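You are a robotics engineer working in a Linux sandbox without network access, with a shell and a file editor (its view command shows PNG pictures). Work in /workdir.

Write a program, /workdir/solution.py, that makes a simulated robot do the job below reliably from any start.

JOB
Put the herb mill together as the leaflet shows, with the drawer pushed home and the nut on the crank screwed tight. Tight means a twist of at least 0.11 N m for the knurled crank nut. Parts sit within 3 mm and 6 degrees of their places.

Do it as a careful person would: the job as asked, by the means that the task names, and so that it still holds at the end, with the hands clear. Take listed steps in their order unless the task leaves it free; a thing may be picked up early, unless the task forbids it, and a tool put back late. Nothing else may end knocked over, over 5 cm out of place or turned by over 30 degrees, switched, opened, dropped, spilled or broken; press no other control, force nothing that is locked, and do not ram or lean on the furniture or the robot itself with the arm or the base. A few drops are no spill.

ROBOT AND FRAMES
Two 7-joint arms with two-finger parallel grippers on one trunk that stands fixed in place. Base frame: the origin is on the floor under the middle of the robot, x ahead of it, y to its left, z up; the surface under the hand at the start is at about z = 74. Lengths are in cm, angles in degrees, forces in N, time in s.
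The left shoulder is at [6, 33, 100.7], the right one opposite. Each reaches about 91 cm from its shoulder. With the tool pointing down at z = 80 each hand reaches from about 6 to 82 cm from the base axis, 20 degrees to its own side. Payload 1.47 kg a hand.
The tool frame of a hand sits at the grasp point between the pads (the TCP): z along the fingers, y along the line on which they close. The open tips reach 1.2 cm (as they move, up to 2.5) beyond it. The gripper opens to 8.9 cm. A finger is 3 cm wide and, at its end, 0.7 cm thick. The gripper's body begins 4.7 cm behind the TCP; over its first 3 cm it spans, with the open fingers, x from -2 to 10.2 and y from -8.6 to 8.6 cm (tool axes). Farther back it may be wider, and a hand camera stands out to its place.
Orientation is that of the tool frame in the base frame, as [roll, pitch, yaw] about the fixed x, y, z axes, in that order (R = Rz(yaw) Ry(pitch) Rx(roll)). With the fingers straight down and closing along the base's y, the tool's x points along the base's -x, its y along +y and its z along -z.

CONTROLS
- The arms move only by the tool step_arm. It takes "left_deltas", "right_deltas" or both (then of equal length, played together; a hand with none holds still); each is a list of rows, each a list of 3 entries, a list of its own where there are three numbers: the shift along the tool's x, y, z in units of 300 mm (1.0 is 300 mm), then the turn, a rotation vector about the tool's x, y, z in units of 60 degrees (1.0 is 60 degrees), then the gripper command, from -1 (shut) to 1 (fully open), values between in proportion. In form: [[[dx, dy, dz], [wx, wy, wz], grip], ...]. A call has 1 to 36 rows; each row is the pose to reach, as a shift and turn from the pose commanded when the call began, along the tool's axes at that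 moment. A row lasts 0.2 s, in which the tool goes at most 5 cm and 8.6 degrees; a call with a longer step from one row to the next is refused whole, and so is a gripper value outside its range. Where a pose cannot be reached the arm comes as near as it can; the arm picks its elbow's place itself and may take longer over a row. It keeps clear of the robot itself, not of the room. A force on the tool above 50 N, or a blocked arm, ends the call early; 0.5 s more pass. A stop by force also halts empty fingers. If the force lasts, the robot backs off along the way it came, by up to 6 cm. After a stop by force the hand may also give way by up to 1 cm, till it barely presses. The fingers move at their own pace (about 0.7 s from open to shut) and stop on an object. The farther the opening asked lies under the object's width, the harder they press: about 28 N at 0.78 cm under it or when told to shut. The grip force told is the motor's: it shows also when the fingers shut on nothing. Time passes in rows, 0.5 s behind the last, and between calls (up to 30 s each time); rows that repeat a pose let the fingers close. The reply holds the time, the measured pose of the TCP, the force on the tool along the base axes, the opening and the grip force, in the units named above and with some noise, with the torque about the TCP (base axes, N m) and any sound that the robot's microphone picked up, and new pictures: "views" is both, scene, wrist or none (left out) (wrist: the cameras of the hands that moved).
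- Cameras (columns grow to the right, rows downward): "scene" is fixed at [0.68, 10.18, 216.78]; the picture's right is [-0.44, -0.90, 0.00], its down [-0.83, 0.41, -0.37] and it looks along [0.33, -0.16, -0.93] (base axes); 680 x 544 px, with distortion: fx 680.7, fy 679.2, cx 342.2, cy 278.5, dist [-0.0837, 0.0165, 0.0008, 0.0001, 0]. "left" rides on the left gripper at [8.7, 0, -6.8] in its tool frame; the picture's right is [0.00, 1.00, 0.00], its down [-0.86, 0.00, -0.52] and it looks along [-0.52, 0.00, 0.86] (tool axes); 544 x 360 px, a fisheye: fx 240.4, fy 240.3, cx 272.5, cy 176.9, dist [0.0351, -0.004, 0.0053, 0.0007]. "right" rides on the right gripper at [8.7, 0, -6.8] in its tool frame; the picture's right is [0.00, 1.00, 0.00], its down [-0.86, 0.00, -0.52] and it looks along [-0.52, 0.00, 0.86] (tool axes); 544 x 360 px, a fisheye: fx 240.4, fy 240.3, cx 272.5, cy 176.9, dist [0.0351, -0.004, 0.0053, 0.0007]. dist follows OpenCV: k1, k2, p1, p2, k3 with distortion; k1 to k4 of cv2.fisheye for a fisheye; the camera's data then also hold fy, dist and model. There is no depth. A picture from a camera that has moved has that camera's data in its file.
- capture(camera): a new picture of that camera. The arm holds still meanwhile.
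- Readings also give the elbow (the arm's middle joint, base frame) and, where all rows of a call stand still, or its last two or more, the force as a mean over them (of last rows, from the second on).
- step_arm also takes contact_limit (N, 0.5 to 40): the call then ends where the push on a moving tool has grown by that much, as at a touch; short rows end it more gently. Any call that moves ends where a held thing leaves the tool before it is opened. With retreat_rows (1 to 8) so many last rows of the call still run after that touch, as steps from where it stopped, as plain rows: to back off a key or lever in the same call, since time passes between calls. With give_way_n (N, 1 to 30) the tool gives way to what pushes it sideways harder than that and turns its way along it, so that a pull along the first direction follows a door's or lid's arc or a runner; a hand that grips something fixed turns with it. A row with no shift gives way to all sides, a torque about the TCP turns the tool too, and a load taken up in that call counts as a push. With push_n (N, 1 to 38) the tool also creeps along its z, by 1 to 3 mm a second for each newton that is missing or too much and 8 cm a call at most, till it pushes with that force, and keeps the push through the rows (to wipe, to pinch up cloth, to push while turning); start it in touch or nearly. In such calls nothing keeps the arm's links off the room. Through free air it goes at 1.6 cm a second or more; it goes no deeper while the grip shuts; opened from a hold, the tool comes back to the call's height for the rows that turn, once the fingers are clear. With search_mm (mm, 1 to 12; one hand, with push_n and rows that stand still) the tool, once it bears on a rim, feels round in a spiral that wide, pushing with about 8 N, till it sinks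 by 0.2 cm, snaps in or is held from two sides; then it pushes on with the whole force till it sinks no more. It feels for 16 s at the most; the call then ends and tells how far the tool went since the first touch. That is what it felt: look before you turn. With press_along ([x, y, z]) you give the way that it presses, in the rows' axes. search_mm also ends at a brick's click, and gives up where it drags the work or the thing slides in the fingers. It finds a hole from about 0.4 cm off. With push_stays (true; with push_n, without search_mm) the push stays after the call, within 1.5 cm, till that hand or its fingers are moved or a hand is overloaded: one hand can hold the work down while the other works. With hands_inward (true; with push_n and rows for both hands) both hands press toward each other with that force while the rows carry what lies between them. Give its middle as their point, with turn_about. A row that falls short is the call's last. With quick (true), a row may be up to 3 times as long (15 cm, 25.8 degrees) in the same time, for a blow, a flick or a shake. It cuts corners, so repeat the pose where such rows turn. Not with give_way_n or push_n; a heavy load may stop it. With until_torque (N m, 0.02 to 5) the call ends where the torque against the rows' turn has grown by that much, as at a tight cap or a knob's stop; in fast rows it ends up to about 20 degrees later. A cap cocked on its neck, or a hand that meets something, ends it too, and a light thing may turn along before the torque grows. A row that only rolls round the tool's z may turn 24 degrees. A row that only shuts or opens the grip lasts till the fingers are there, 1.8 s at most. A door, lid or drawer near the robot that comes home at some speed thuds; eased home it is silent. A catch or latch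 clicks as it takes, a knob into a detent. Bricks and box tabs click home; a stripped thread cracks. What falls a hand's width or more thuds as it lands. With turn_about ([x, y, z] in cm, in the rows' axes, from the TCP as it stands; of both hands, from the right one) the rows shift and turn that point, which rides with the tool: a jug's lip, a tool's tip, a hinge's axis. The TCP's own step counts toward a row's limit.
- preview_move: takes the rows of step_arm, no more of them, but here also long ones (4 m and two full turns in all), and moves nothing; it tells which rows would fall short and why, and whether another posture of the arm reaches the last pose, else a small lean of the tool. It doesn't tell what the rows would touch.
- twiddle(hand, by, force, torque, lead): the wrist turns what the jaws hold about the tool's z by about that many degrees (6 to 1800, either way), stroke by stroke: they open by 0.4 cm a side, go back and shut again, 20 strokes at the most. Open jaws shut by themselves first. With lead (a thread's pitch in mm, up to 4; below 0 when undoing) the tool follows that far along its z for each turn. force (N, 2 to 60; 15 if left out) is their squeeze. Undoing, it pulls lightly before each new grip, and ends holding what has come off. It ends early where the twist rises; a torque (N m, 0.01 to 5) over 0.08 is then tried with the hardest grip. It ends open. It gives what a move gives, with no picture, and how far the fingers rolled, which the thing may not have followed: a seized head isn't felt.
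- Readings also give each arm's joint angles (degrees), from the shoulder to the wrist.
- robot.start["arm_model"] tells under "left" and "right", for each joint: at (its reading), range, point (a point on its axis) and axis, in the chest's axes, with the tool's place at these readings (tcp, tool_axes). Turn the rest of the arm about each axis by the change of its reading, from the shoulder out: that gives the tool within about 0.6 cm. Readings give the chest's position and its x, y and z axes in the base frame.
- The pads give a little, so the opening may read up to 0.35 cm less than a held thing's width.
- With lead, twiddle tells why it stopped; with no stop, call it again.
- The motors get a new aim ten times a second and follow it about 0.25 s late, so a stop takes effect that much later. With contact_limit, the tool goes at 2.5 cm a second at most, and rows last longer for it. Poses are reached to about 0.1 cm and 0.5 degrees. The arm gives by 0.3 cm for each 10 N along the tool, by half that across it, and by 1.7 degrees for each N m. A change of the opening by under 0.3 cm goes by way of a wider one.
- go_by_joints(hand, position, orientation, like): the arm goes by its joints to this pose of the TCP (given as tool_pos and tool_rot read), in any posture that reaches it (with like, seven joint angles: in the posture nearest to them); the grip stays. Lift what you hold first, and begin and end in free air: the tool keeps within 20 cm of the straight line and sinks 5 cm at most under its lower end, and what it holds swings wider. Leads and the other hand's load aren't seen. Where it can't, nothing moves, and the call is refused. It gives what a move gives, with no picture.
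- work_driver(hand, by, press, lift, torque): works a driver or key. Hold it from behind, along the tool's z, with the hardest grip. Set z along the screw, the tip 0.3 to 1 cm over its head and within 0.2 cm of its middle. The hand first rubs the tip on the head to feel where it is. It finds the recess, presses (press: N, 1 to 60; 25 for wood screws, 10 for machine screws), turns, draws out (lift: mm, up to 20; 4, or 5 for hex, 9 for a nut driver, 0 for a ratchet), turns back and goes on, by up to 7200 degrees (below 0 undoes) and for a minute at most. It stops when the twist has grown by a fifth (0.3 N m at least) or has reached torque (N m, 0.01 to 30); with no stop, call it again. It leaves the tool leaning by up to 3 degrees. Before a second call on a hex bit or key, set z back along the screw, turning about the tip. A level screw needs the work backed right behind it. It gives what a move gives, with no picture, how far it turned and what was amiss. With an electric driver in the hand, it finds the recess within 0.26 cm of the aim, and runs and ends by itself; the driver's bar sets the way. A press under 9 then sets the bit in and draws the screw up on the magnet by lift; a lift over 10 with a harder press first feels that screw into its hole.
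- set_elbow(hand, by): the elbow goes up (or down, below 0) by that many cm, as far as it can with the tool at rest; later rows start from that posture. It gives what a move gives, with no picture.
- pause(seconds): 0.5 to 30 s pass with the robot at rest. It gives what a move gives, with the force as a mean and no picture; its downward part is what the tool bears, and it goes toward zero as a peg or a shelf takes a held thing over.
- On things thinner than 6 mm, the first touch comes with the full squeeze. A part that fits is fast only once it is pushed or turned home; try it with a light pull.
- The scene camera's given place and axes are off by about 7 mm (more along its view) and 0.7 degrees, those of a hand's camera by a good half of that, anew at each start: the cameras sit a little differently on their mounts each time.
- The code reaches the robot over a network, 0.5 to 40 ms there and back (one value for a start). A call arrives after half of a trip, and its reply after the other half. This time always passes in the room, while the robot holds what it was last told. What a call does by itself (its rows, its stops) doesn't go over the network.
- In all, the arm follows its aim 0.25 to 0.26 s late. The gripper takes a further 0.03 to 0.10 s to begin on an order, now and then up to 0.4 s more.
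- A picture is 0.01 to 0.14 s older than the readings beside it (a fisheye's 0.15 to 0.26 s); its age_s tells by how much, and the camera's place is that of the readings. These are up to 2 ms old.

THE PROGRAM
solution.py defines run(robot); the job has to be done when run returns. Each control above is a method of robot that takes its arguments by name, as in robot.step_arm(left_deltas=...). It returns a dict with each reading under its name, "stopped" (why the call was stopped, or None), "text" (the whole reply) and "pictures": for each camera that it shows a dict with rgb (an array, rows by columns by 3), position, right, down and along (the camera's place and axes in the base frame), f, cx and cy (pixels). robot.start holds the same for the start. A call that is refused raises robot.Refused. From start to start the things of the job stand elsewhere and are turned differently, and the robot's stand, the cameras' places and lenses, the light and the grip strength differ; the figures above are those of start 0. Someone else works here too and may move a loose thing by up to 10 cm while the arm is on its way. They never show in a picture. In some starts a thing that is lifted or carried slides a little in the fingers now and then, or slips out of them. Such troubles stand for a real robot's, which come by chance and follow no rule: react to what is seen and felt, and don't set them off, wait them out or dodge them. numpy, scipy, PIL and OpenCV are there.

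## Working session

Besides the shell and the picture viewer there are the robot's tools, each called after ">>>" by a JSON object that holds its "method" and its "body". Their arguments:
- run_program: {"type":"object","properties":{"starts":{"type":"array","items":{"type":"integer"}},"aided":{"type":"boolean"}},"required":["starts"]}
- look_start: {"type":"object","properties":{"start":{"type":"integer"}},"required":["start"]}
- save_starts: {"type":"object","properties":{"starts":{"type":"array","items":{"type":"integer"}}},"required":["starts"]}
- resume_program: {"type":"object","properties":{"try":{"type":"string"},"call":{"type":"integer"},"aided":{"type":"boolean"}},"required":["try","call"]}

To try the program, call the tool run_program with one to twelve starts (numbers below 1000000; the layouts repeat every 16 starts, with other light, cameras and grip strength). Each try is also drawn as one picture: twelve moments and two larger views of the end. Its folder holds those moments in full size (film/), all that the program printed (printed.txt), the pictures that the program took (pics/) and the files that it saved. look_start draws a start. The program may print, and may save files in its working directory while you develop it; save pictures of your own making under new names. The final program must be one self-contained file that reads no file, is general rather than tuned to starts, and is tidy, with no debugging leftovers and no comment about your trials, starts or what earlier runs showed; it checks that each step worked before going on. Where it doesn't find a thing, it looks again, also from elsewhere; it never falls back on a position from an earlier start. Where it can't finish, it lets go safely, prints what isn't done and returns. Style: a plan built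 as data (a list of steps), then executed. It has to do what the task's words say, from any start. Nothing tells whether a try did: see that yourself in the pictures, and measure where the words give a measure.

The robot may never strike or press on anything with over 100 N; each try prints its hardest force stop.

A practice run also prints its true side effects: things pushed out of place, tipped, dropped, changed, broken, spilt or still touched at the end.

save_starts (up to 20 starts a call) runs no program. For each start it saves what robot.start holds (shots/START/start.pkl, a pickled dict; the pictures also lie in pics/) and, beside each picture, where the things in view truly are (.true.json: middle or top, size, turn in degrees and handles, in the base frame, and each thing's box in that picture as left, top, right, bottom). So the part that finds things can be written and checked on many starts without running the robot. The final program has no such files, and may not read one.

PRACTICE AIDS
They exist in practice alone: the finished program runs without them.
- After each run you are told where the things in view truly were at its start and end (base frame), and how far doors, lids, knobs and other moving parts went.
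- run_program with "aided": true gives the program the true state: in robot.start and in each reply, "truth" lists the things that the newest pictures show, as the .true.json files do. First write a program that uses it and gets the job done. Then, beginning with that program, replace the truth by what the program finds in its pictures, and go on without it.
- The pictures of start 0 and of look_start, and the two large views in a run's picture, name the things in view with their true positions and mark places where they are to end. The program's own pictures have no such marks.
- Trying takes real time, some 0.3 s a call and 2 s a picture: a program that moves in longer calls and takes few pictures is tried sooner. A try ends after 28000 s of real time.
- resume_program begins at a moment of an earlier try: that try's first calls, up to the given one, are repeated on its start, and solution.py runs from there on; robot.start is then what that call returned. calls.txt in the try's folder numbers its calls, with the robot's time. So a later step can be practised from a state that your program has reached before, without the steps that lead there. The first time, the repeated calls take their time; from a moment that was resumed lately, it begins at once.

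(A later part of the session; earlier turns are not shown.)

View /tmp/m0.png

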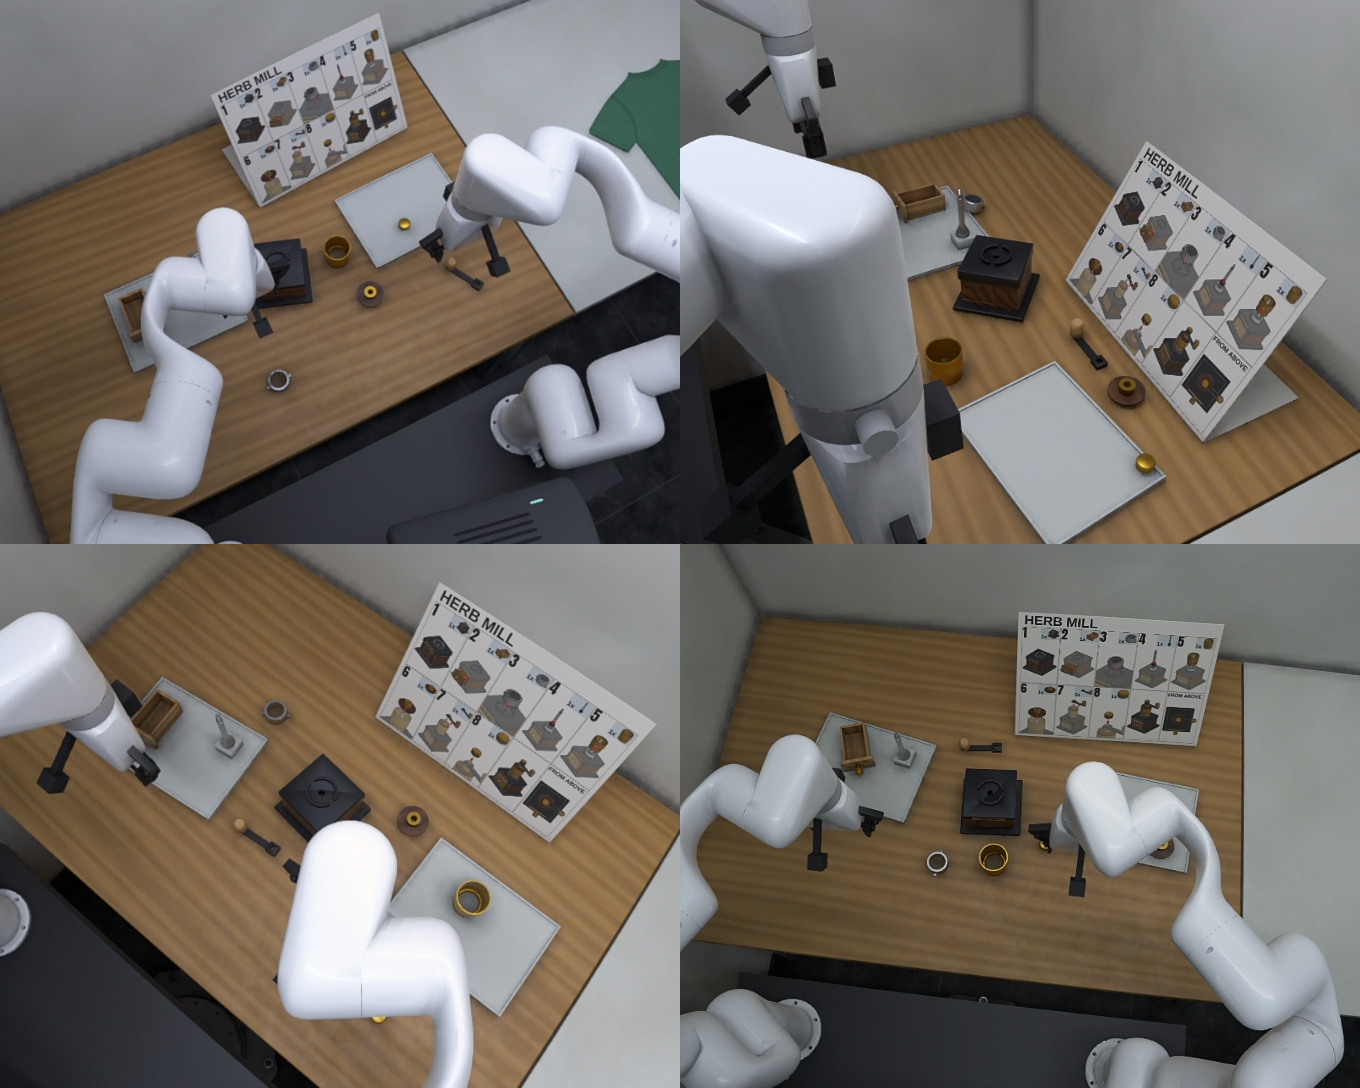

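View /tmp/m1.png

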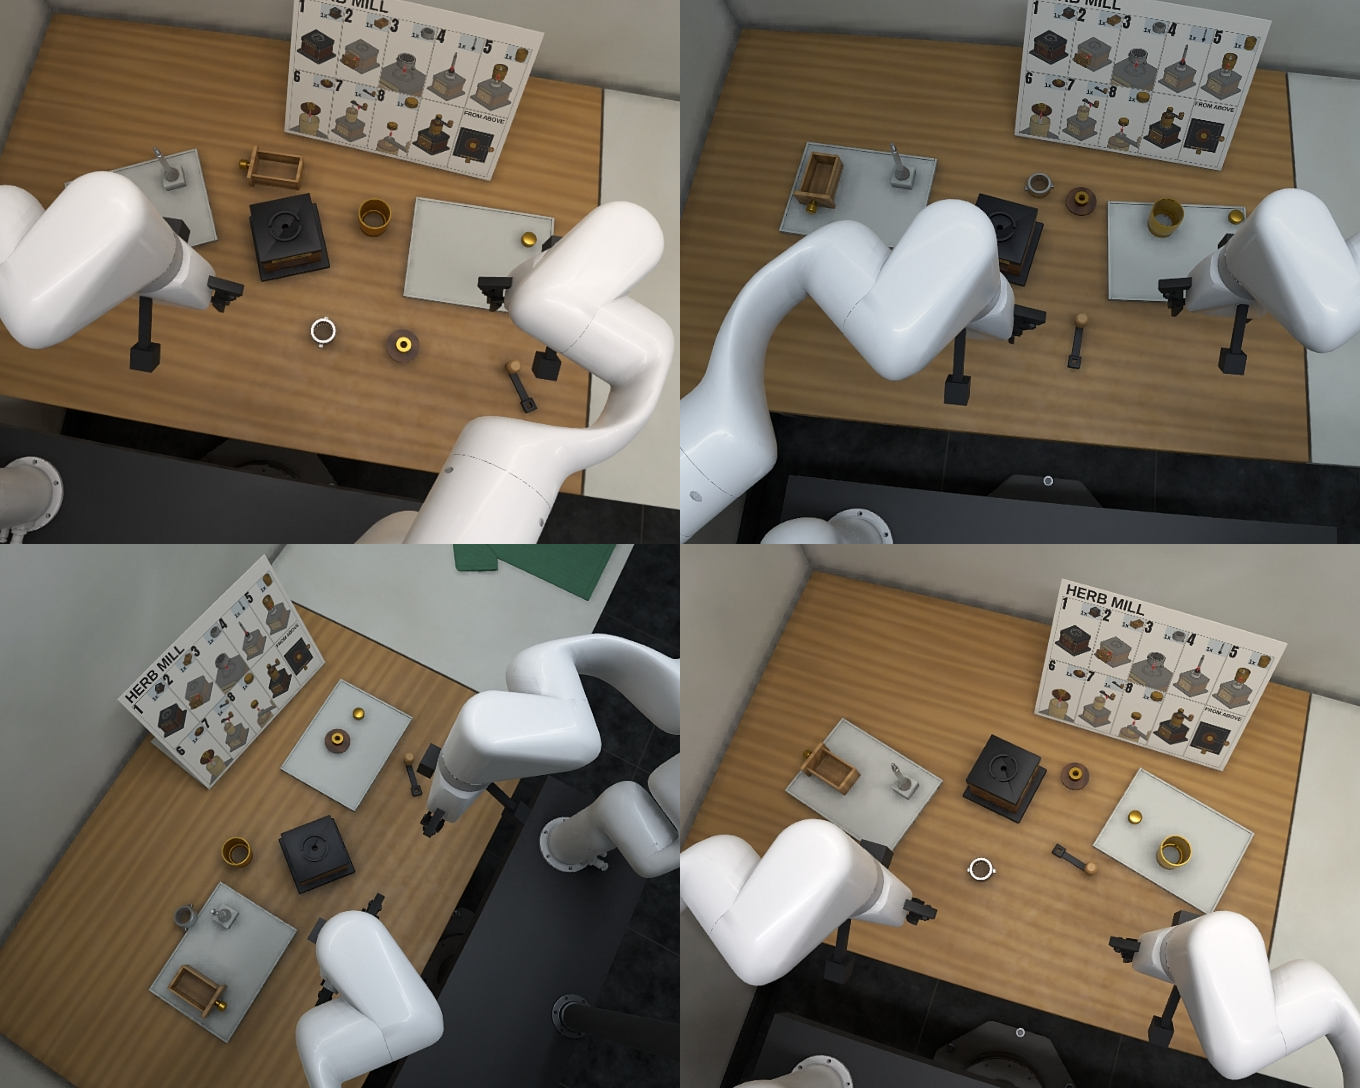

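View /tmp/m2.png

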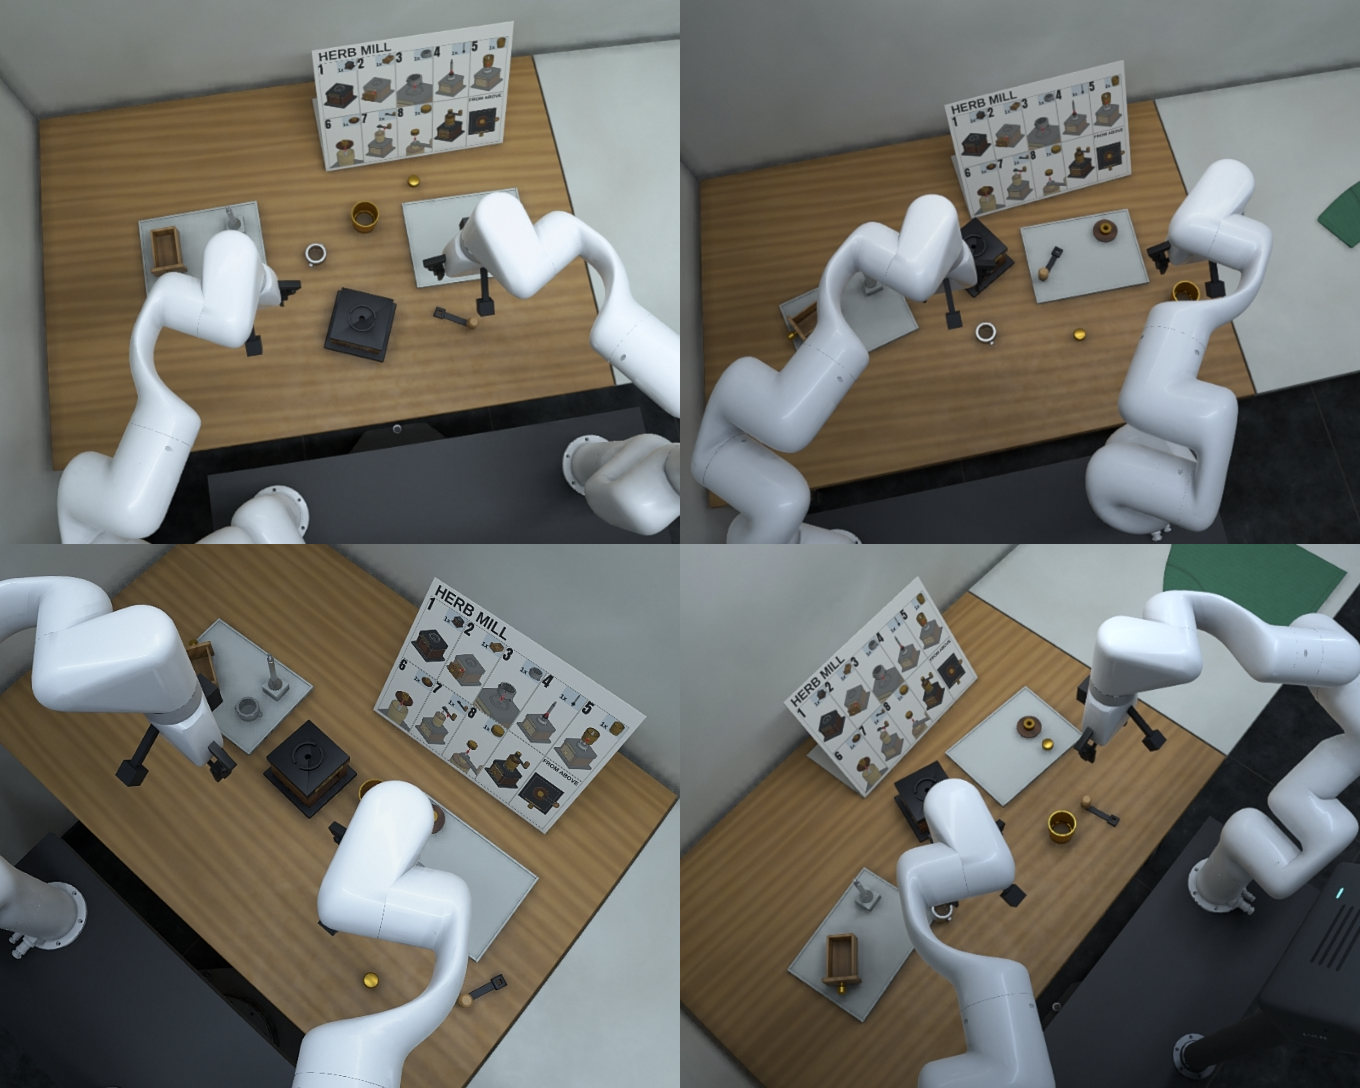

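View /tmp/m3.png

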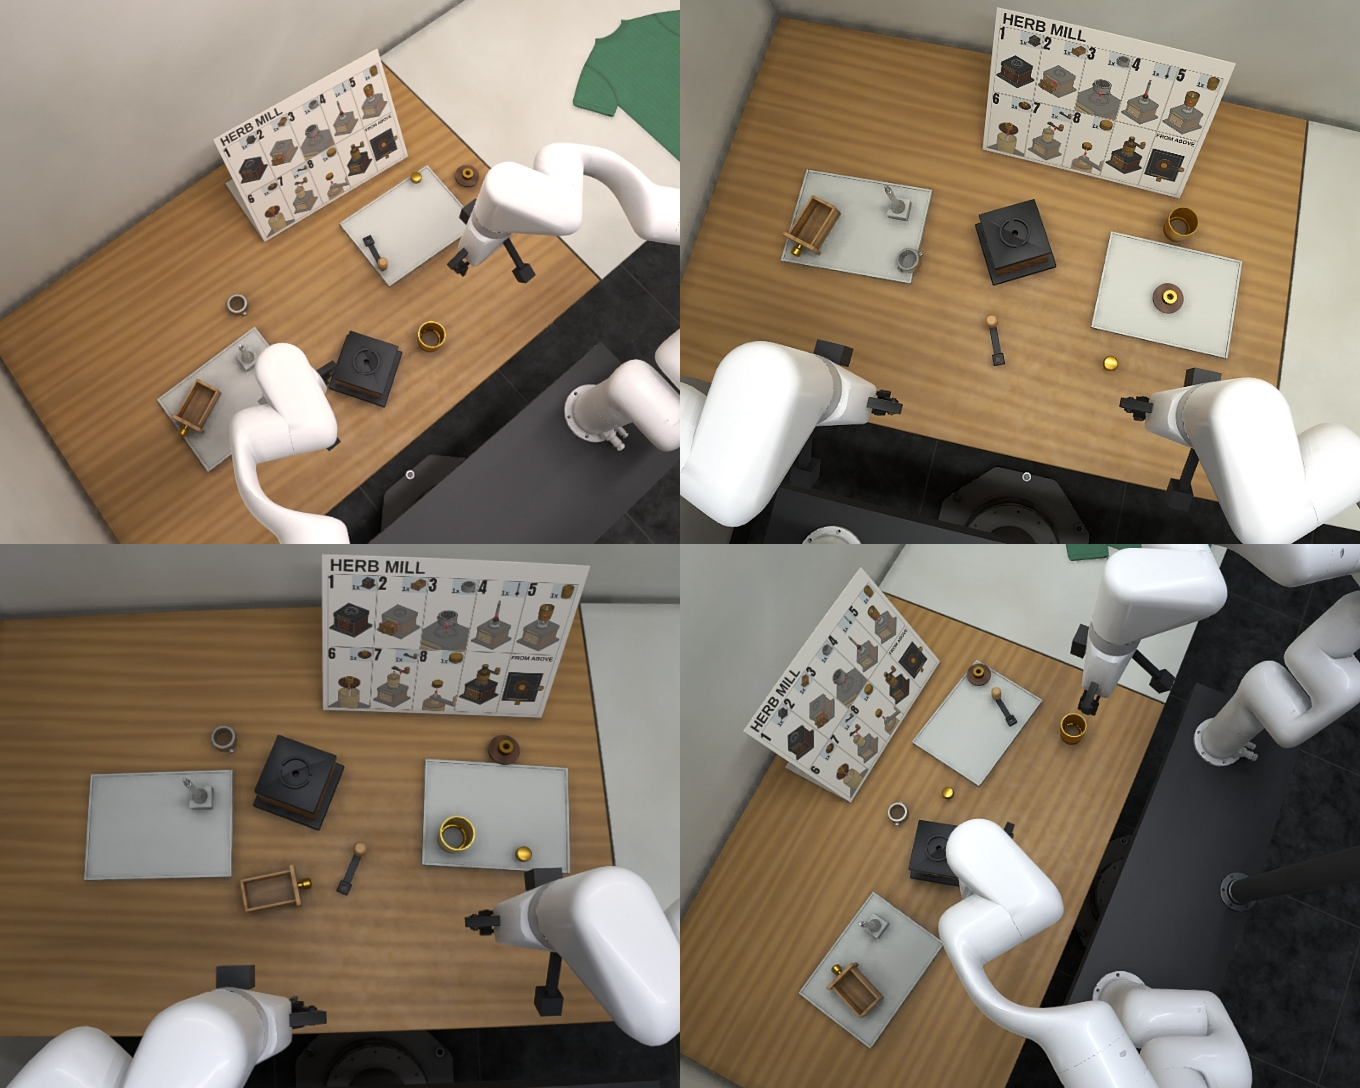

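>>> {"method": "look_start", "body": {"start": 2}}

```text
time: 0.0
left_tool_pos: [41.56, 20.36, 103.67]
left_tool_rot: [180.0, 0.0, 180.0]
left_ft_force: [-0.4, 0.1, 0.6]
left_ft_torque: [-0.01, 0.04, 0.0]
left_grip_width: 8.88
left_gripper_force: 0.2
left_joint angles: [38.3, -20.6, -15.9, 125.1, -5.7, 74.8, -155.1]
left_elbow: [2.28, 37.57, 129.72]
right_tool_pos: [42.17, -19.08, 108.49]
right_tool_rot: [-180.0, 0.0, 180.0]
right_ft_force: [0.0, -0.3, 0.4]
right_ft_torque: [-0.01, -0.01, 0.02]
right_grip_width: 8.89
right_gripper_force: 0.1
right_joint angles: [81.8, -28.8, -46.5, 114.6, -20.5, 86.3, -139.6]
right_elbow: [8.13, -44.39, 127.98]
chest position: [-0.01, -0.0, 100.7]
chest axes: [[1.0, 0.0004, 0.0], [-0.0004, 1.0, 0.0], [0.0, 0.0, 1.0]]
pictures: runs/002_start2/pics/000_scene.png, runs/002_start2/pics/000_right.png, runs/002_start2/pics/000_left.png
```

View /workdir/runs/002_start2/pics/000_scene.png

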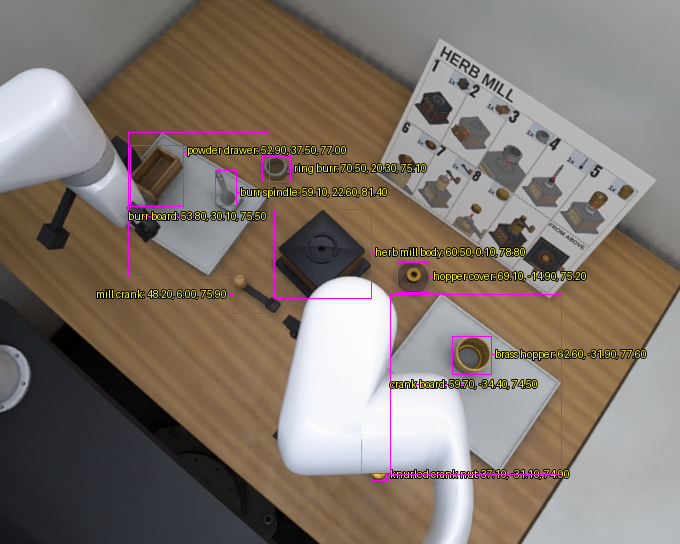

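```bash
cd /workdir; python3 -c "
import cv2,numpy as np
im=cv2.imread('shots/1/pics/000_scene.png')
cv2.imwrite('/tmp/a.png',cv2.resize(im[130:450,370:660],None,fx=4,fy=4,interpolation=cv2.INTER_CUBIC))
"; ls -R runs pics
```

```text
pics:

runs:
002_start2

runs/002_start2:
pics

runs/002_start2/pics:
000_left.json
000_left.png
000_right.json
000_right.png
000_scene.json
000_scene.png
```

View /tmp/a.png

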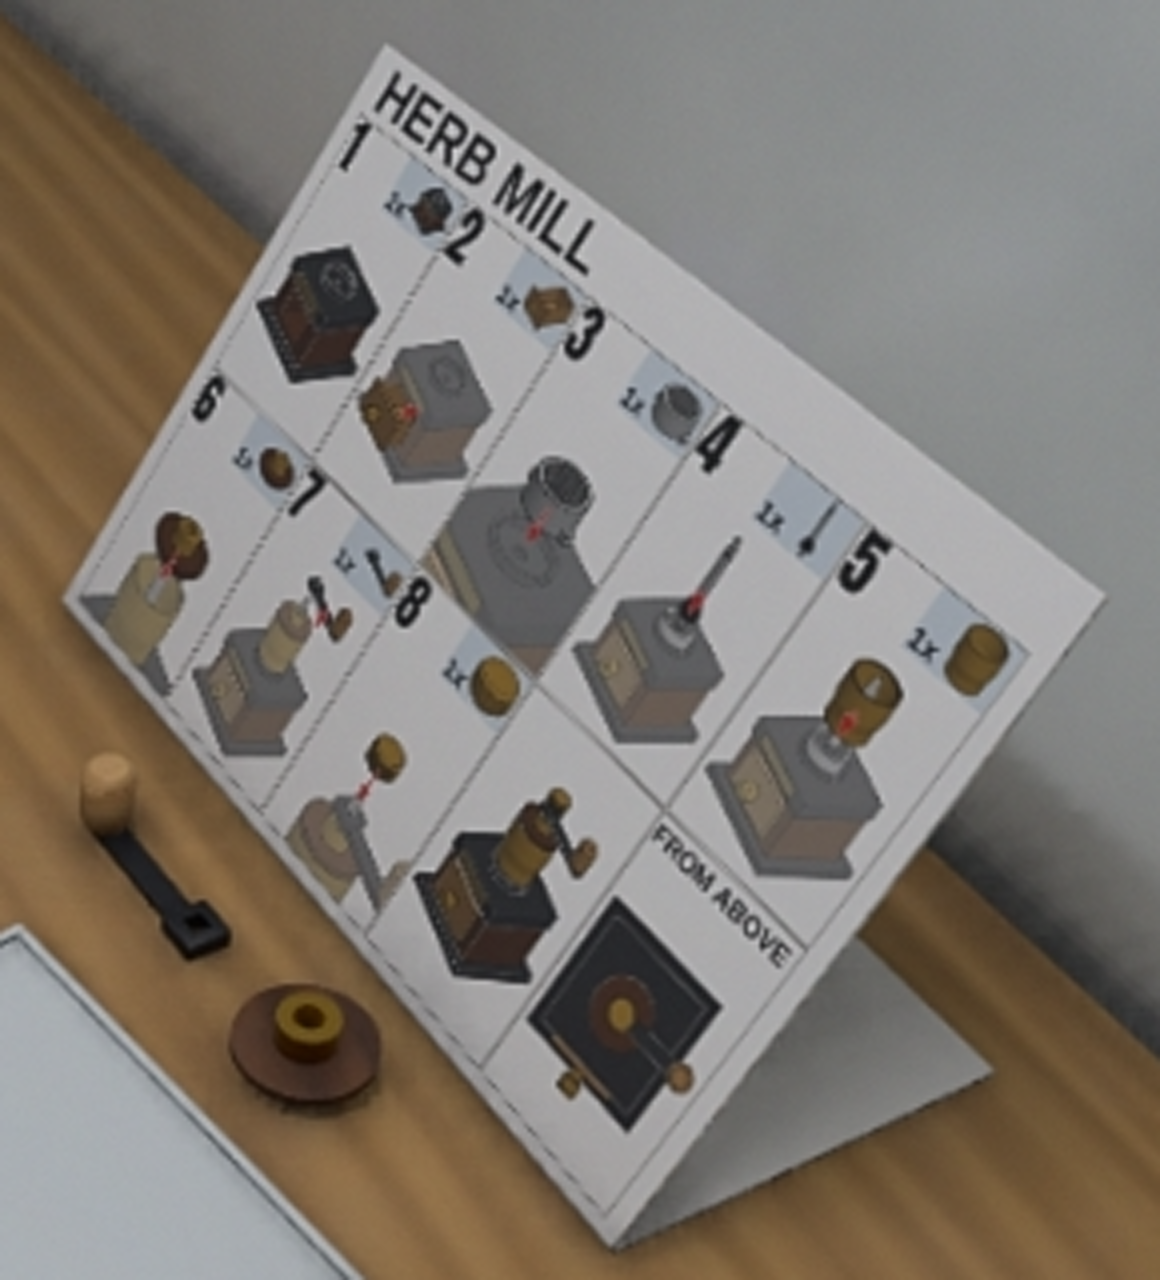

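```bash
mkdir -p /workdir/dev && cd /workdir/dev && cat > base0.py <<'EOF'
import numpy as np, cv2, pickle
from scipy.spatial.transform import Rotation as Rot
def rpy(r): return Rot.from_euler('xyz', r, degrees=True).as_matrix()
def Rz(a): return Rot.from_euler('z', a, degrees=True).as_matrix()
def Ry(a): return Rot.from_euler('y', a, degrees=True).as_matrix()
def Rx(a): return Rot.from_euler('x', a, degrees=True).as_matrix()
DOWN=np.diag([-1.,1,-1])
def down(yaw,tilt=0): return Rz(yaw)@Ry(tilt)@DOWN
CAMP=np.array([8.7,0,-6.8]); CAMA=np.array([-0.5166,0,0.8562])
class Bot:
    def __init__(s,robot):
        s.r=robot; s.last=robot.start; s.grip={'left':1.,'right':1.}; s.shots=[]
        s.truth={}
        s.note(robot.start)
        s.cmd={h:s.pose(h) for h in ('left','right')}
    def note(s,rep):
        if 'left_tool_pos' in rep: s.last=rep
        t=rep.get('truth')
        if t:
            for x in (t['things'] if isinstance(t,dict) else t): s.truth[x['name']]=x
        return rep
    def pose(s,h): return np.array(s.last[h+'_tool_pos']),rpy(s.last[h+'_tool_rot'])
    def rows(s,h,way,step=4.5,turn=8.0):
        p0,R0=s.cmd[h]; out=[]; p,R=p0,R0
        for q,Q,g in way:
            rv=Rot.from_matrix(R.T@Q).as_rotvec()
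            n=max(1,int(np.ceil(max(np.linalg.norm(q-p)/step,np.degrees(np.linalg.norm(rv))/turn))))
            for i in range(1,n+1):
                out.append((p+(q-p)*i/n,R@Rot.from_rotvec(rv*i/n).as_matrix(),g))
            p,R=q,Q
        return out
    def play(s,h,pts,**kw):
        for k in range(0,len(pts),36):
            p0,R0=s.cmd[h]
            rows=[[list(map(float,R0.T@(p-p0)/30)),list(map(float,np.degrees(Rot.from_matrix(R0.T@R).as_rotvec())/60)),float(g)] for p,R,g in pts[k:k+36]]
            rep=s.note(s.r.step_arm(**{h+'_deltas':rows},**kw))
            p,R,g=pts[k:k+36][-1]; s.grip[h]=g
            mp,mR=s.pose(h)
            if rep['stopped'] or np.linalg.norm(mp-p)>0.5 or 'push_n' in kw or 'give_way_n' in kw:
                s.cmd[h]=(mp,mR); 
                if rep['stopped']: break
            else: s.cmd[h]=(p,R)
        return rep
    def move(s,h,p=None,R=None,g=None,step=4.5,turn=8.0,hold=0,**kw):
        p=s.cmd[h][0] if p is None else np.array(p,float); R=s.cmd[h][1] if R is None else R; g=s.grip[h] if g is None else g
        pts=s.rows(h,[(p,R,g)],step,turn); pts+=[pts[-1]]*hold
        return s.play(h,pts,**kw)
    def shot(s,cam,tag=''):
        rep=s.r.capture(camera=cam); s.note(rep)
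        pic=dict(rep['pictures'][cam]); pic['tag']=tag; pic['cam']=cam
        if cam!='scene': pic['tool']=s.pose(cam); pic['width']=s.last[cam+'_grip_width']
        pic['truth']=dict(s.truth)
        s.shots.append(pic); return pic
    def aim(s,h,target,dist,yaw,tilt=0):
        R=down(yaw,tilt); cam=np.array(target)-dist*(R@CAMA)
        return cam-R@CAMP,R
    def save(s,name='shots.pkl'): pickle.dump(s.shots,open(name,'wb'))
EOF
cat > exp1.py <<'EOF'
def run(robot):
    b=Bot(robot)
    print(robot.start.get('truth'))
    print([a for a in dir(robot) if not a.startswith('_')])
    # leaflet
    for y in (-4,-12,-20,-28,-36):
        for z,x in ((97,66),(88,62)):
            p,R=b.aim('right',[x+22,y,z-8],22,0,-25)
            p=p+[0,0,6]
            rep=b.move('right',p,R); print(p,rep['stopped'],b.pose('right')[0])
            b.shot('right','leaf')
    print(rep['text'])
    b.save()
EOF
cat base0.py exp1.py > ../solution.py
```

```text
(no output)
```

```bash
cd /workdir; cat > dev/geo.py <<'EOF'
import numpy as np, cv2
def axes(c): return np.array([c['right'],c['down'],c['along']],float)
def project(c,P):
    Q=(np.asarray(P,float)-c['position'])@axes(c).T
    d=c['dist']
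    if c['model']=='fisheye':
        r=np.hypot(Q[...,0],Q[...,1]); th=np.arctan2(r,Q[...,2]); t2=th*th
        k=th*(1+t2*(d[0]+t2*(d[1]+t2*(d[2]+t2*d[3]))))/np.maximum(r,1e-9)
        x,y=Q[...,0]*k,Q[...,1]*k
    else:
        a,b=Q[...,0]/Q[...,2],Q[...,1]/Q[...,2]; r2=a*a+b*b
        k=1+r2*(d[0]+r2*(d[1]+r2*d[4]))
        x=a*k+2*d[2]*a*b+d[3]*(r2+2*a*a); y=b*k+d[2]*(r2+2*b*b)+2*d[3]*a*b
    return np.stack([c['f']*x+c['cx'],c['fy']*y+c['cy']],-1)
def rays(c,uv):
    uv=np.asarray(uv,float); x=(uv[...,0]-c['cx'])/c['f']; y=(uv[...,1]-c['cy'])/c['fy']; d=c['dist']
    if c['model']=='fisheye':
        rd=np.hypot(x,y); th=rd.copy()
        for _ in range(8):
            t2=th*th; th=rd/(1+t2*(d[0]+t2*(d[1]+t2*(d[2]+t2*d[3]))))
        k=np.sin(th)/np.maximum(rd,1e-9); v=np.stack([x*k,y*k,np.cos(th)],-1)
    else:
        a,b=x.copy(),y.copy()
        for _ in range(8):
            r2=a*a+b*b; k=1+r2*(d[0]+r2*(d[1]+r2*d[4]))
            a,b=(x-2*d[2]*a*b-d[3]*(r2+2*a*a))/k,(y-d[2]*(r2+2*b*b)-2*d[3]*a*b)/k
        v=np.stack([a,b,np.ones_like(a)],-1); v/=np.linalg.norm(v,axis=-1,keepdims=True)
    return v@axes(c)
def onplane(c,uv,z):
    v=rays(c,uv); return c['position']+v*((z-c['position'][2])/v[...,2])[...,None]
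def tri(obs):
    A=np.zeros((3,3)); b=np.zeros(3)
    for c,uv in obs:
        v=rays(c,np.array([uv],float))[0]; M=np.eye(3)-np.outer(v,v); A+=M; b+=M@c['position']
    return np.linalg.solve(A,b)
EOF
python3 -c "
import sys; sys.path.insert(0,'dev')
from geo import *
import pickle
d=pickle.load(open('shots/2/start.pkl','rb'));c=d['pictures']['scene']
print(onplane(c,np.array([[376,173],[549,297]]),74))
print(onplane(c,np.array([[440,39],[656,180]]),98))
d=pickle.load(open('shots/1/start.pkl','rb'));c=d['pictures']['scene']
print(onplane(c,np.array([[386,280],[523,441],[617,397]]),74))
for z in (94,96,98,100):print(onplane(c,np.array([[466,141],[646,279]]),z))
d=pickle.load(open('shots/0/start.pkl','rb'));c=d['pictures']['scene']
print(onplane(c,np.array([[261,206],[408,128],[403,50],[575,311],[0,213]]),74))
"
```

```text
[[ 81.84255268   5.23275732  74.        ]
 [ 81.45878228 -36.75880541  74.        ]]
[[ 98.70241216   5.65600178  98.        ]
 [ 98.11824531 -37.56186368  98.        ]]
[[ 82.38296069  -1.68771341  74.        ]
 [ 82.88338986 -43.74888289  74.        ]
 [101.75613738 -43.48307547  74.        ]]
[[104.35979356   7.99426771  94.        ]
 [104.77751381 -38.9358645   94.        ]]
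[[102.02797178   4.91028617  96.        ]
 [102.43222153 -40.506459    96.        ]]
[[ 99.69614999   1.82630462  98.        ]
 [100.08692924 -42.0770535   98.        ]]
[[ 97.36432821  -1.25767692 100.        ]
 [ 97.74163695 -43.64764801 100.        ]]
[[ 77.16032441  -5.76592611  74.        ]
 [ 81.30913669 -47.431816    74.        ]
 [103.66862852 -57.97269919  74.        ]
 [ 22.17574177 -58.29687204  74.        ]
 [103.51882779  51.5890556   74.        ]]
```

```bash
cd /workdir/dev && cat > exp1.py <<'EOF'
def run(robot):
    b=Bot(robot)
    print(robot.start.get('truth'))
    print([a for a in dir(robot) if not a.startswith('_')])
    b.move('left',[35,40,110])
    for x,z,ys in ((93,93,(0,-9,-18,-27,-33)),(86.5,81.5,(-33,-27,-18,-9,0))):
        for y in ys:
            p,R=b.aim('right',[x,y,z],17.5,0,-25 if z>90 else -15)
            rep=b.move('right',p,R); print(p,rep['stopped'],b.pose('right')[0])
            b.shot('right','leaf')
    print(rep['text'])
    T=b.truth
    def orbit(h,name,dist,views,dz=0):
        c=np.array(T[name]['centre'])+[0,0,dz]
        for yaw,tilt in views:
            p,R=b.aim(h,c,dist,yaw,tilt)
            cur=b.cmd[h][0]
            if np.linalg.norm(cur[:2]-p[:2])>12:
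                b.move(h,[cur[0],cur[1],max(cur[2],98)]); b.move(h,[p[0],p[1],max(p[2],98)],R)
            rep=b.move(h,p,R); print(name,p,rep['stopped'],b.pose(h)[0])
            b.shot(h,name)
    V=[(0,0),(60,0),(-60,0),(0,20),(0,-25)]
    orbit('right','brass hopper',20,V,1)
    orbit('right','knurled crank nut',17.5,V)
    orbit('right','hopper cover',18,V)
    orbit('right','herb mill body',20,V+[(90,0),(-90,0)],5)
    orbit('right','mill crank',19,[(0,0),(-60,0),(0,-25)])
    b.move('right',[50,-5,105]); b.move('right',[35,-40,110],down(0))
    orbit('left','ring burr',18,[(-90,0),(-60,0),(-120,0),(-90,15),(-90,-25)])
    orbit('left','burr spindle',22,[(0,0),(0,-30),(0,-50)],3)
    orbit('left','powder drawer',20,V)
    b.move('left',[45,40,105],down(0))
    b.save()
EOF
cat base0.py exp1.py > ../solution.py
```

```text
(no output)
```

>>> {"method": "run_program", "body": {"starts": [2], "aided": true}}

```text
start 2: the program ran to its end; ended at 125 s after 122 calls; force stops 0; side effects: none; picture: runs/003_start2/film.png
truly, at the start (base frame, cm): herb mill body middle [60.5, 0.1, 78.8], turned 82.0 degrees; powder drawer middle [52.9, 37.5, 77.0], turned -84.0 degrees; ring burr middle [70.5, 20.3, 75.1], turned 121.0 degrees; burr spindle middle [59.1, 22.6, 81.4], turned -84.0 degrees; brass hopper middle [62.6, -31.9, 77.6], turned -40.0 degrees; hopper cover middle [69.1, -14.9, 75.2], turned 143.0 degrees; mill crank middle [48.2, 6.0, 75.9], turned 95.0 degrees; knurled crank nut middle [37.1, -31.1, 74.9], turned -117.0 degrees; burr board middle [53.8, 30.1, 75.5], turned -84.0 degrees; crank board middle [59.7, -34.4, 74.5], turned -90.0 degrees
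truly, at the end (base frame, cm): herb mill body middle [60.5, 0.1, 78.8], turned 82.0 degrees; powder drawer middle [52.9, 37.5, 77.0], turned -84.0 degrees; ring burr middle [70.5, 20.3, 75.1], turned 121.0 degrees; burr spindle middle [59.1, 22.6, 81.4], turned -84.0 degrees; brass hopper middle [62.6, -31.9, 77.6], turned -40.0 degrees; hopper cover middle [69.1, -14.9, 75.2], turned 143.0 degrees; mill crank middle [48.2, 6.0, 75.9], turned 95.0 degrees; knurled crank nut middle [37.1, -31.1, 74.9], turned -117.0 degrees; burr board middle [53.8, 30.1, 75.5], turned -84.0 degrees; crank board middle [59.7, -34.4, 74.5], turned -90.0 degrees
142399  83.8116    ] None [ 68.91 -14.14  83.65]
hopper cover [ 71.48265272 -14.9         83.49705863] None [ 70.59 -14.99  83.3 ]
hopper cover [ 64.91788347 -14.9         82.75169632] None [ 64.81 -15.14  82.75]
herb mill body [58.868  0.1   94.124] None [5.887e+01 6.000e-02 9.405e+01]
herb mill body [59.684      -1.31335346 94.124     ] None [59.58 -1.53 94.34]
herb mill body [59.684       1.51335346 94.124     ] None [59.73  1.38 94.35]
herb mill body [62.4974376   0.1        94.05956349] None [61.56  0.31 94.2 ]
herb mill body [54.65779476  0.1        92.46700859] None [54.65  0.22 92.55]
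herb mill body [60.5   -1.532 94.124] None [58.79 -1.05 93.73]
herb mill body [60.5    1.732 94.124] None [60.29  1.78 94.12]
mill crank [47.0846  6.     85.3678] None [46.94  6.1  85.37]
mill crank [47.6423      6.96596474 85.3678    ] None [47.52  7.05 85.17]
mill crank [43.18783912  6.         84.00935246] None [43.13  6.   83.74]
ring burr [70.5    20.8988 83.7116] None [ 54.49  29.54 103.13]
ring burr [70.2006     20.81857601 83.7116    ] None [ 54.69  29.43 102.92]
ring burr [70.7994     20.81857601 83.7116    ] None [ 54.69  29.44 102.92]
ring burr [70.5        18.6495503  83.57314769] None [ 54.69  29.44 102.92]
ring burr [70.5        24.48211653 82.65169632] None [ 54.69  29.44 102.92]
burr spindle [56.4348 22.6    96.4364] None [56.36 22.69 96.27]
burr spindle [50.77366909 22.6        93.49122817] None [50.54 22.59 93.5 ]
burr spindle [48.16642513 22.6        90.09518714] stopped in row 2 (left hand): the arm was blocked (upper arm on something outside); the commanded pose is now the measured one [50.32 22.09 93.23]
powder drawer [51.268 37.5   87.324] stopped in row 2 (left hand): the arm was blocked (upper arm on something outside); the commanded pose is now the measured one [50.4  25.69 96.39]
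powder drawer [52.084      36.08664654 87.324     ] stopped in row 3 (left hand): the arm was blocked (upper arm on something outside); the commanded pose is now the measured one [50.44 27.12 94.81]
powder drawer [52.084      38.91335346 87.324     ] stopped in row 2 (left hand): the arm was blocked (upper arm on something outside); the commanded pose is now the measured one [50.39 26.77 94.3 ]
powder drawer [54.8974376  37.5        87.25956349] None [54.89 37.64 87.19]
powder drawer [47.05779476 37.5        85.66700859] stopped in row 4 (left hand): the arm was blocked (upper arm on something outside); the commanded pose is now the measured one [52.72 37.16 86.49]
```

```bash
cd /workdir; ls runs/003_start2 runs/003_start2/pics | head -40; cat runs/003_start2/printed.txt | cut -c1-400 | head -70; cat runs/003_start2/calls.txt | head -20
```

```text
runs/003_start2:
calls.txt
film
film.png
pics
printed.txt
shots.pkl
solution.py

runs/003_start2/pics:
000_left.json
000_left.png
000_right.json
000_right.png
000_scene.json
000_scene.png
003_right.json
003_right.png
006_right.json
006_right.png
008_right.json
008_right.png
010_right.json
010_right.png
012_right.json
012_right.png
014_right.json
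014_right.png
017_right.json
017_right.png
019_right.json
019_right.png
021_right.json
021_right.png
023_right.json
023_right.png
028_right.json
028_right.png
030_right.json
030_right.png
[{'name': 'herb mill body', 'centre': [60.5, 0.1, 78.8], 'size': [13.2, 13.2, 9.7], 'yaw': 82.0, 'tilt': 0, 'foot_top_z': [74.0, 83.7]}, {'name': 'powder drawer', 'centre': [52.9, 37.5, 77.0], 'size': [7.2, 12.2, 4.4], 'yaw': -84.0, 'tilt': 0, 'foot_top_z': [74.8, 79.2]}, {'name': 'ring burr', 'centre': [70.5, 20.3, 75.1], 'size': [5.7, 4.5, 2.2], 'yaw': 121.0, 'tilt': 0, 'foot_top_z': [74.0, 76.2
['Refused', 'start']
[ 89.23290565   0.         100.27286826] None [ 75.51  -5.26 102.8 ]
[ 89.23290565  -9.         100.27286826] None [ 75.71  -5.38 102.62]
[ 89.23290565 -18.         100.27286826] None [ 76.42  -6.27 102.43]
[ 89.23290565 -27.         100.27286826] None [ 80.27 -13.22 101.39]
[ 89.23290565 -33.         100.27286826] None [ 82.21 -18.08 101.18]
[ 84.0530566  -33.          89.31652611] None [ 83.86 -32.47  89.98]
[ 84.0530566  -27.          89.31652611] None [ 83.83 -29.6   89.76]
[ 84.0530566  -18.          89.31652611] None [ 83.67 -26.46  89.95]
[84.0530566  -9.         89.31652611] None [ 83.6  -25.61  89.81]
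[84.0530566   0.         89.31652611] None [ 83.52 -24.31  89.83]
time: 13.8
left_tool_pos: [35.18, 39.84, 109.92]
left_tool_rot: [-180.0, 0.0, -180.0]
left_ft_force: [-0.2, 0.4, 0.7]
left_ft_torque: [0.03, 0.0, -0.01]
left_grip_width: 8.88
left_gripper_force: 0.1
left_joint angles: [38.3, -43.9, -32.1, 124.6, -21.7, 94.2, -167.7]
left_elbow: [-5.86, 45.73, 124.97]
right_tool_pos: [83.52, -24.31, 89.83]
right_tool_rot: [-180.0, 15.9, -179.8]
right_ft_force: [0.5, 0.4, 0.5]
right_ft_torque: [-0.04, 0.01, -0.04]
right_grip_width: 8.89
right_gripper_force: 0.1
right_joint angles: [4.6, 70.2, 11.1, 23.4, -12.9, 71.1, -170.8]
right_elbow: [35.2, -29.48, 105.67]
right hand out of reach, approached as far as the arm can: row 1 (row 1: the arm is stretched; short by 3.0 cm and 0.0 degrees)
right joints allow a turn about the tool's z of: [350.0, 0.0]
chest position: [-0.01, 0.01, 100.7]
chest axes: [[1.0, 0.0, 0.0], [0.0, 1.0, -0.0001], [0.0, 0.0001, 1.0]]
brass hopper [ 60.968 -31.9    88.924] None [ 61.11 -31.75  88.74]
brass hopper [ 61.784      -33.31335346  88.924     ] None [ 61.79 -32.62  88.78]
brass hopper [ 61.784      -30.48664654  88.924     ] None [ 61.76 -30.48  88.96]
brass hopper [ 64.5974376  -31.9         88.85956349] None [ 64.44 -31.9   88.95]
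brass hopper [ 56.75779476 -31.9         87.26700859] None [ 56.76 -31.92  87.39]
knurled crank nut [ 36.7595 -31.1     83.0835] None [ 36.34 -31.28  83.16]
knurled crank nut [ 36.92975    -31.39488165  83.0835    ] None [ 36.83 -31.34  83.19]
knurled crank nut [ 36.92975    -30.80511835  83.0835    ] None [ 36.93 -30.73  83.15]
knurled crank nut [ 39.57895651 -31.1         82.70643242] None [ 39.44 -31.12  82.76]
knurled crank nut [ 33.33290565 -31.1         82.17286826] None [ 34.89 -30.86  82.41]
hopper cover [ 68.5012 -14.9     83.8116] None [ 68.42 -14.76  83.58]
hopper cover [ 68.8006     -15.41857601  83.8116    ] None [ 68.63 -15.27  83.79]
hopper cover [ 68.8006     -14.38142399  83.8116    ] None [ 68.91 -14.14  83.65]
hopper cover [ 71.48265272 -14.9         83.49705863] None [ 70.59 -14.99  83.3 ]
hopper cover [ 64.91788347 -14.9         82.75169632] None [ 64.81 -15.14  82.75]
herb mill body [58.868  0.1   94.124] None [5.887e+01 6.000e-02 9.405e+01]
herb mill body [59.684      -1.31335346 94.124     ] None [59.58 -1.53 94.34]
herb mill body [59.684       1.51335346 94.124     ] None [59.73  1.38 94.35]
herb mill body [62.4974376   0.1        94.05956349] None [61.56  0.31 94.2 ]
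herb mill body [54.65779476  0.1        92.46700859] None [54.65  0.22 92.55]
herb mill body [60.5   -1.532 94.124] None [58.79 -1.05 93.73]
herb mill body [60.5    1.732 94.124] None [60.29  1.78 94.12]
mill crank [47.0846  6.     85.3678] None [46.94  6.1  85.37]
mill crank [47.6423      6.96596474 85.3678    ] None [47.52  7.05 85.17]
mill crank [43.18783912  6.         84.00935246] None [43.13  6.   83.74]
ring burr [70.5    20.8988 83.7116] None [ 54.49  29.54 103.13]
ring burr [70.2006     20.81857601 83.7116    ] None [ 54.69  29.43 102.92]
ring burr [70.7994     20.81857601 83.7116    ] None [ 54.69  29.44 102.92]
ring burr [70.5        18.6495503  83.57314769] None [ 54.69  29.44 102.92]
ring burr [70.5        24.48211653 82.65169632] None [ 54.69  29.44 102.92]
burr spindle [56.4348 22.6    96.4364] None [56.36 22.69 96.27]
burr spindle [50.77366909 22.6        93.49122817] None [50.54 22.59 93.5 ]
burr spindle [48.16642513 22.6        90.09518714] stopped in row 2 (left hand): the arm was blocked (upper arm on something outside); the commanded pose is now the measured one [50.32 22.09 93.23]
powder drawer [51.268 37.5   87.324] stopped in row 2 (left hand): the arm was blocked (upper arm on something outside); the commanded pose is now the measured one [50.4  25.69 96.39]
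powder drawer [52.084      36.08664654 87.324     ] stopped in row 3 (left hand): the arm was blocked (upper arm on something outside); the commanded pose is now the measured one [50.44 27.12 94.81]
powder drawer [52.084      38.91335346 87.324     ] stopped in row 2 (left hand): the arm was blocked (upper arm on something outside); the commanded pose is now the measured one [50.39 26.77 94.3 ]
powder drawer [54.8974376  37.5        87.25956349] None [54.89 37.64 87.19]
1 1.6 s step_arm
2 4.4 s step_arm
3 4.5 s capture
4 5.2 s step_arm
5 5.2 s capture
6 6.0 s step_arm
7 6.0 s capture
8 7.2 s step_arm
9 7.2 s capture
10 8.3 s step_arm
11 8.3 s capture
12 10.2 s step_arm
13 10.2 s capture
14 11.3 s step_arm
15 11.3 s capture
16 12.1 s step_arm
17 12.2 s capture
18 13.0 s step_arm
19 13.0 s capture
20 13.8 s step_arm
```

View /workdir/runs/003_start2/film.png

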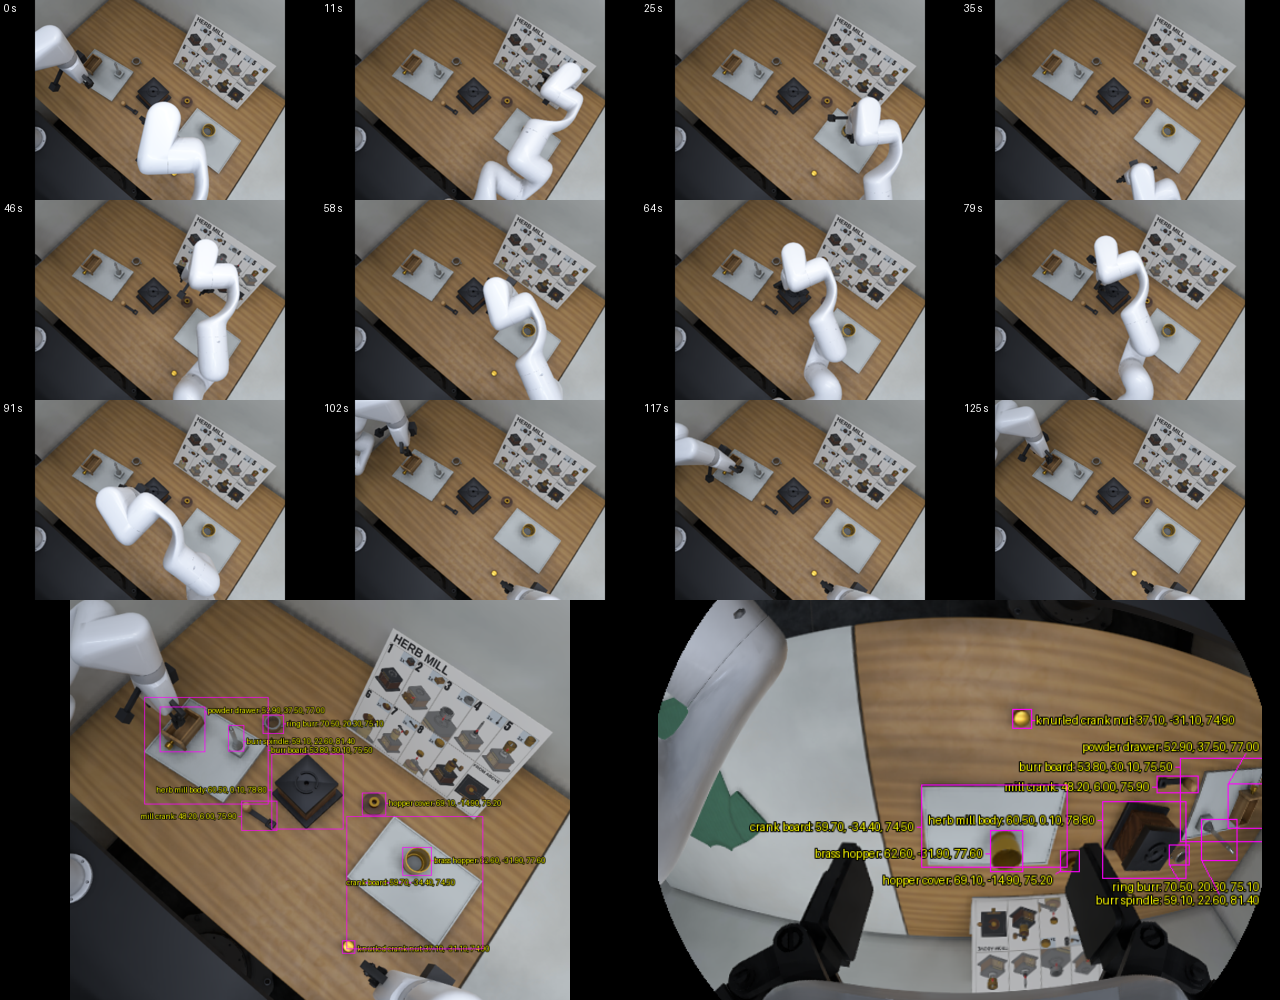

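```bash
cd /workdir; cat > dev/mont.py <<'EOF'
import sys,pickle,cv2,numpy as np
def mont(ims,cols,out):
    h=max(i.shape[0] for i in ims); w=max(i.shape[1] for i in ims)
    rows=(len(ims)+cols-1)//cols
    M=np.zeros((rows*h,cols*w,3),np.uint8)
    for k,i in enumerate(ims): M[k//cols*h:k//cols*h+i.shape[0],k%cols*w:k%cols*w+i.shape[1]]=i
    cv2.imwrite(out,M[...,::-1])
def crop(im,c,r,s):
    return cv2.resize(cv2.getRectSubPix(im,(2*r+1,2*r+1),(float(c[0]),float(c[1]))),None,fx=s,fy=s,interpolation=cv2.INTER_CUBIC)
EOF
python3 -c "
import sys; sys.path.insert(0,'dev')
from mont import *
S=pickle.load(open('runs/003_start2/shots.pkl','rb'))
print([(i,s['tag']) for i,s in enumerate(S)])
mont([cv2.resize(S[i]['rgb'][::-1,::-1][60:,60:-60],None,fx=2,fy=2,interpolation=cv2.INTER_CUBIC) for i in (3,4,5,8)],2,'/tmp/a.png')
"
```

```text
[(0, 'leaf'), (1, 'leaf'), (2, 'leaf'), (3, 'leaf'), (4, 'leaf'), (5, 'leaf'), (6, 'leaf'), (7, 'leaf'), (8, 'leaf'), (9, 'leaf'), (10, 'brass hopper'), (11, 'brass hopper'), (12, 'brass hopper'), (13, 'brass hopper'), (14, 'brass hopper'), (15, 'knurled crank nut'), (16, 'knurled crank nut'), (17, 'knurled crank nut'), (18, 'knurled crank nut'), (19, 'knurled crank nut'), (20, 'hopper cover'), (21, 'hopper cover'), (22, 'hopper cover'), (23, 'hopper cover'), (24, 'hopper cover'), (25, 'herb mill body'), (26, 'herb mill body'), (27, 'herb mill body'), (28, 'herb mill body'), (29, 'herb mill body'), (30, 'herb mill body'), (31, 'herb mill body'), (32, 'mill crank'), (33, 'mill crank'), (34, 'mill crank'), (35, 'ring burr'), (36, 'ring burr'), (37, 'ring burr'), (38, 'ring burr'), (39, 'ring burr'), (40, 'burr spindle'), (41, 'burr spindle'), (42, 'burr spindle'), (43, 'powder drawer'), (44, 'powder drawer'), (45, 'powder drawer'), (46, 'powder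 drawer'), (47, 'powder drawer')]
```

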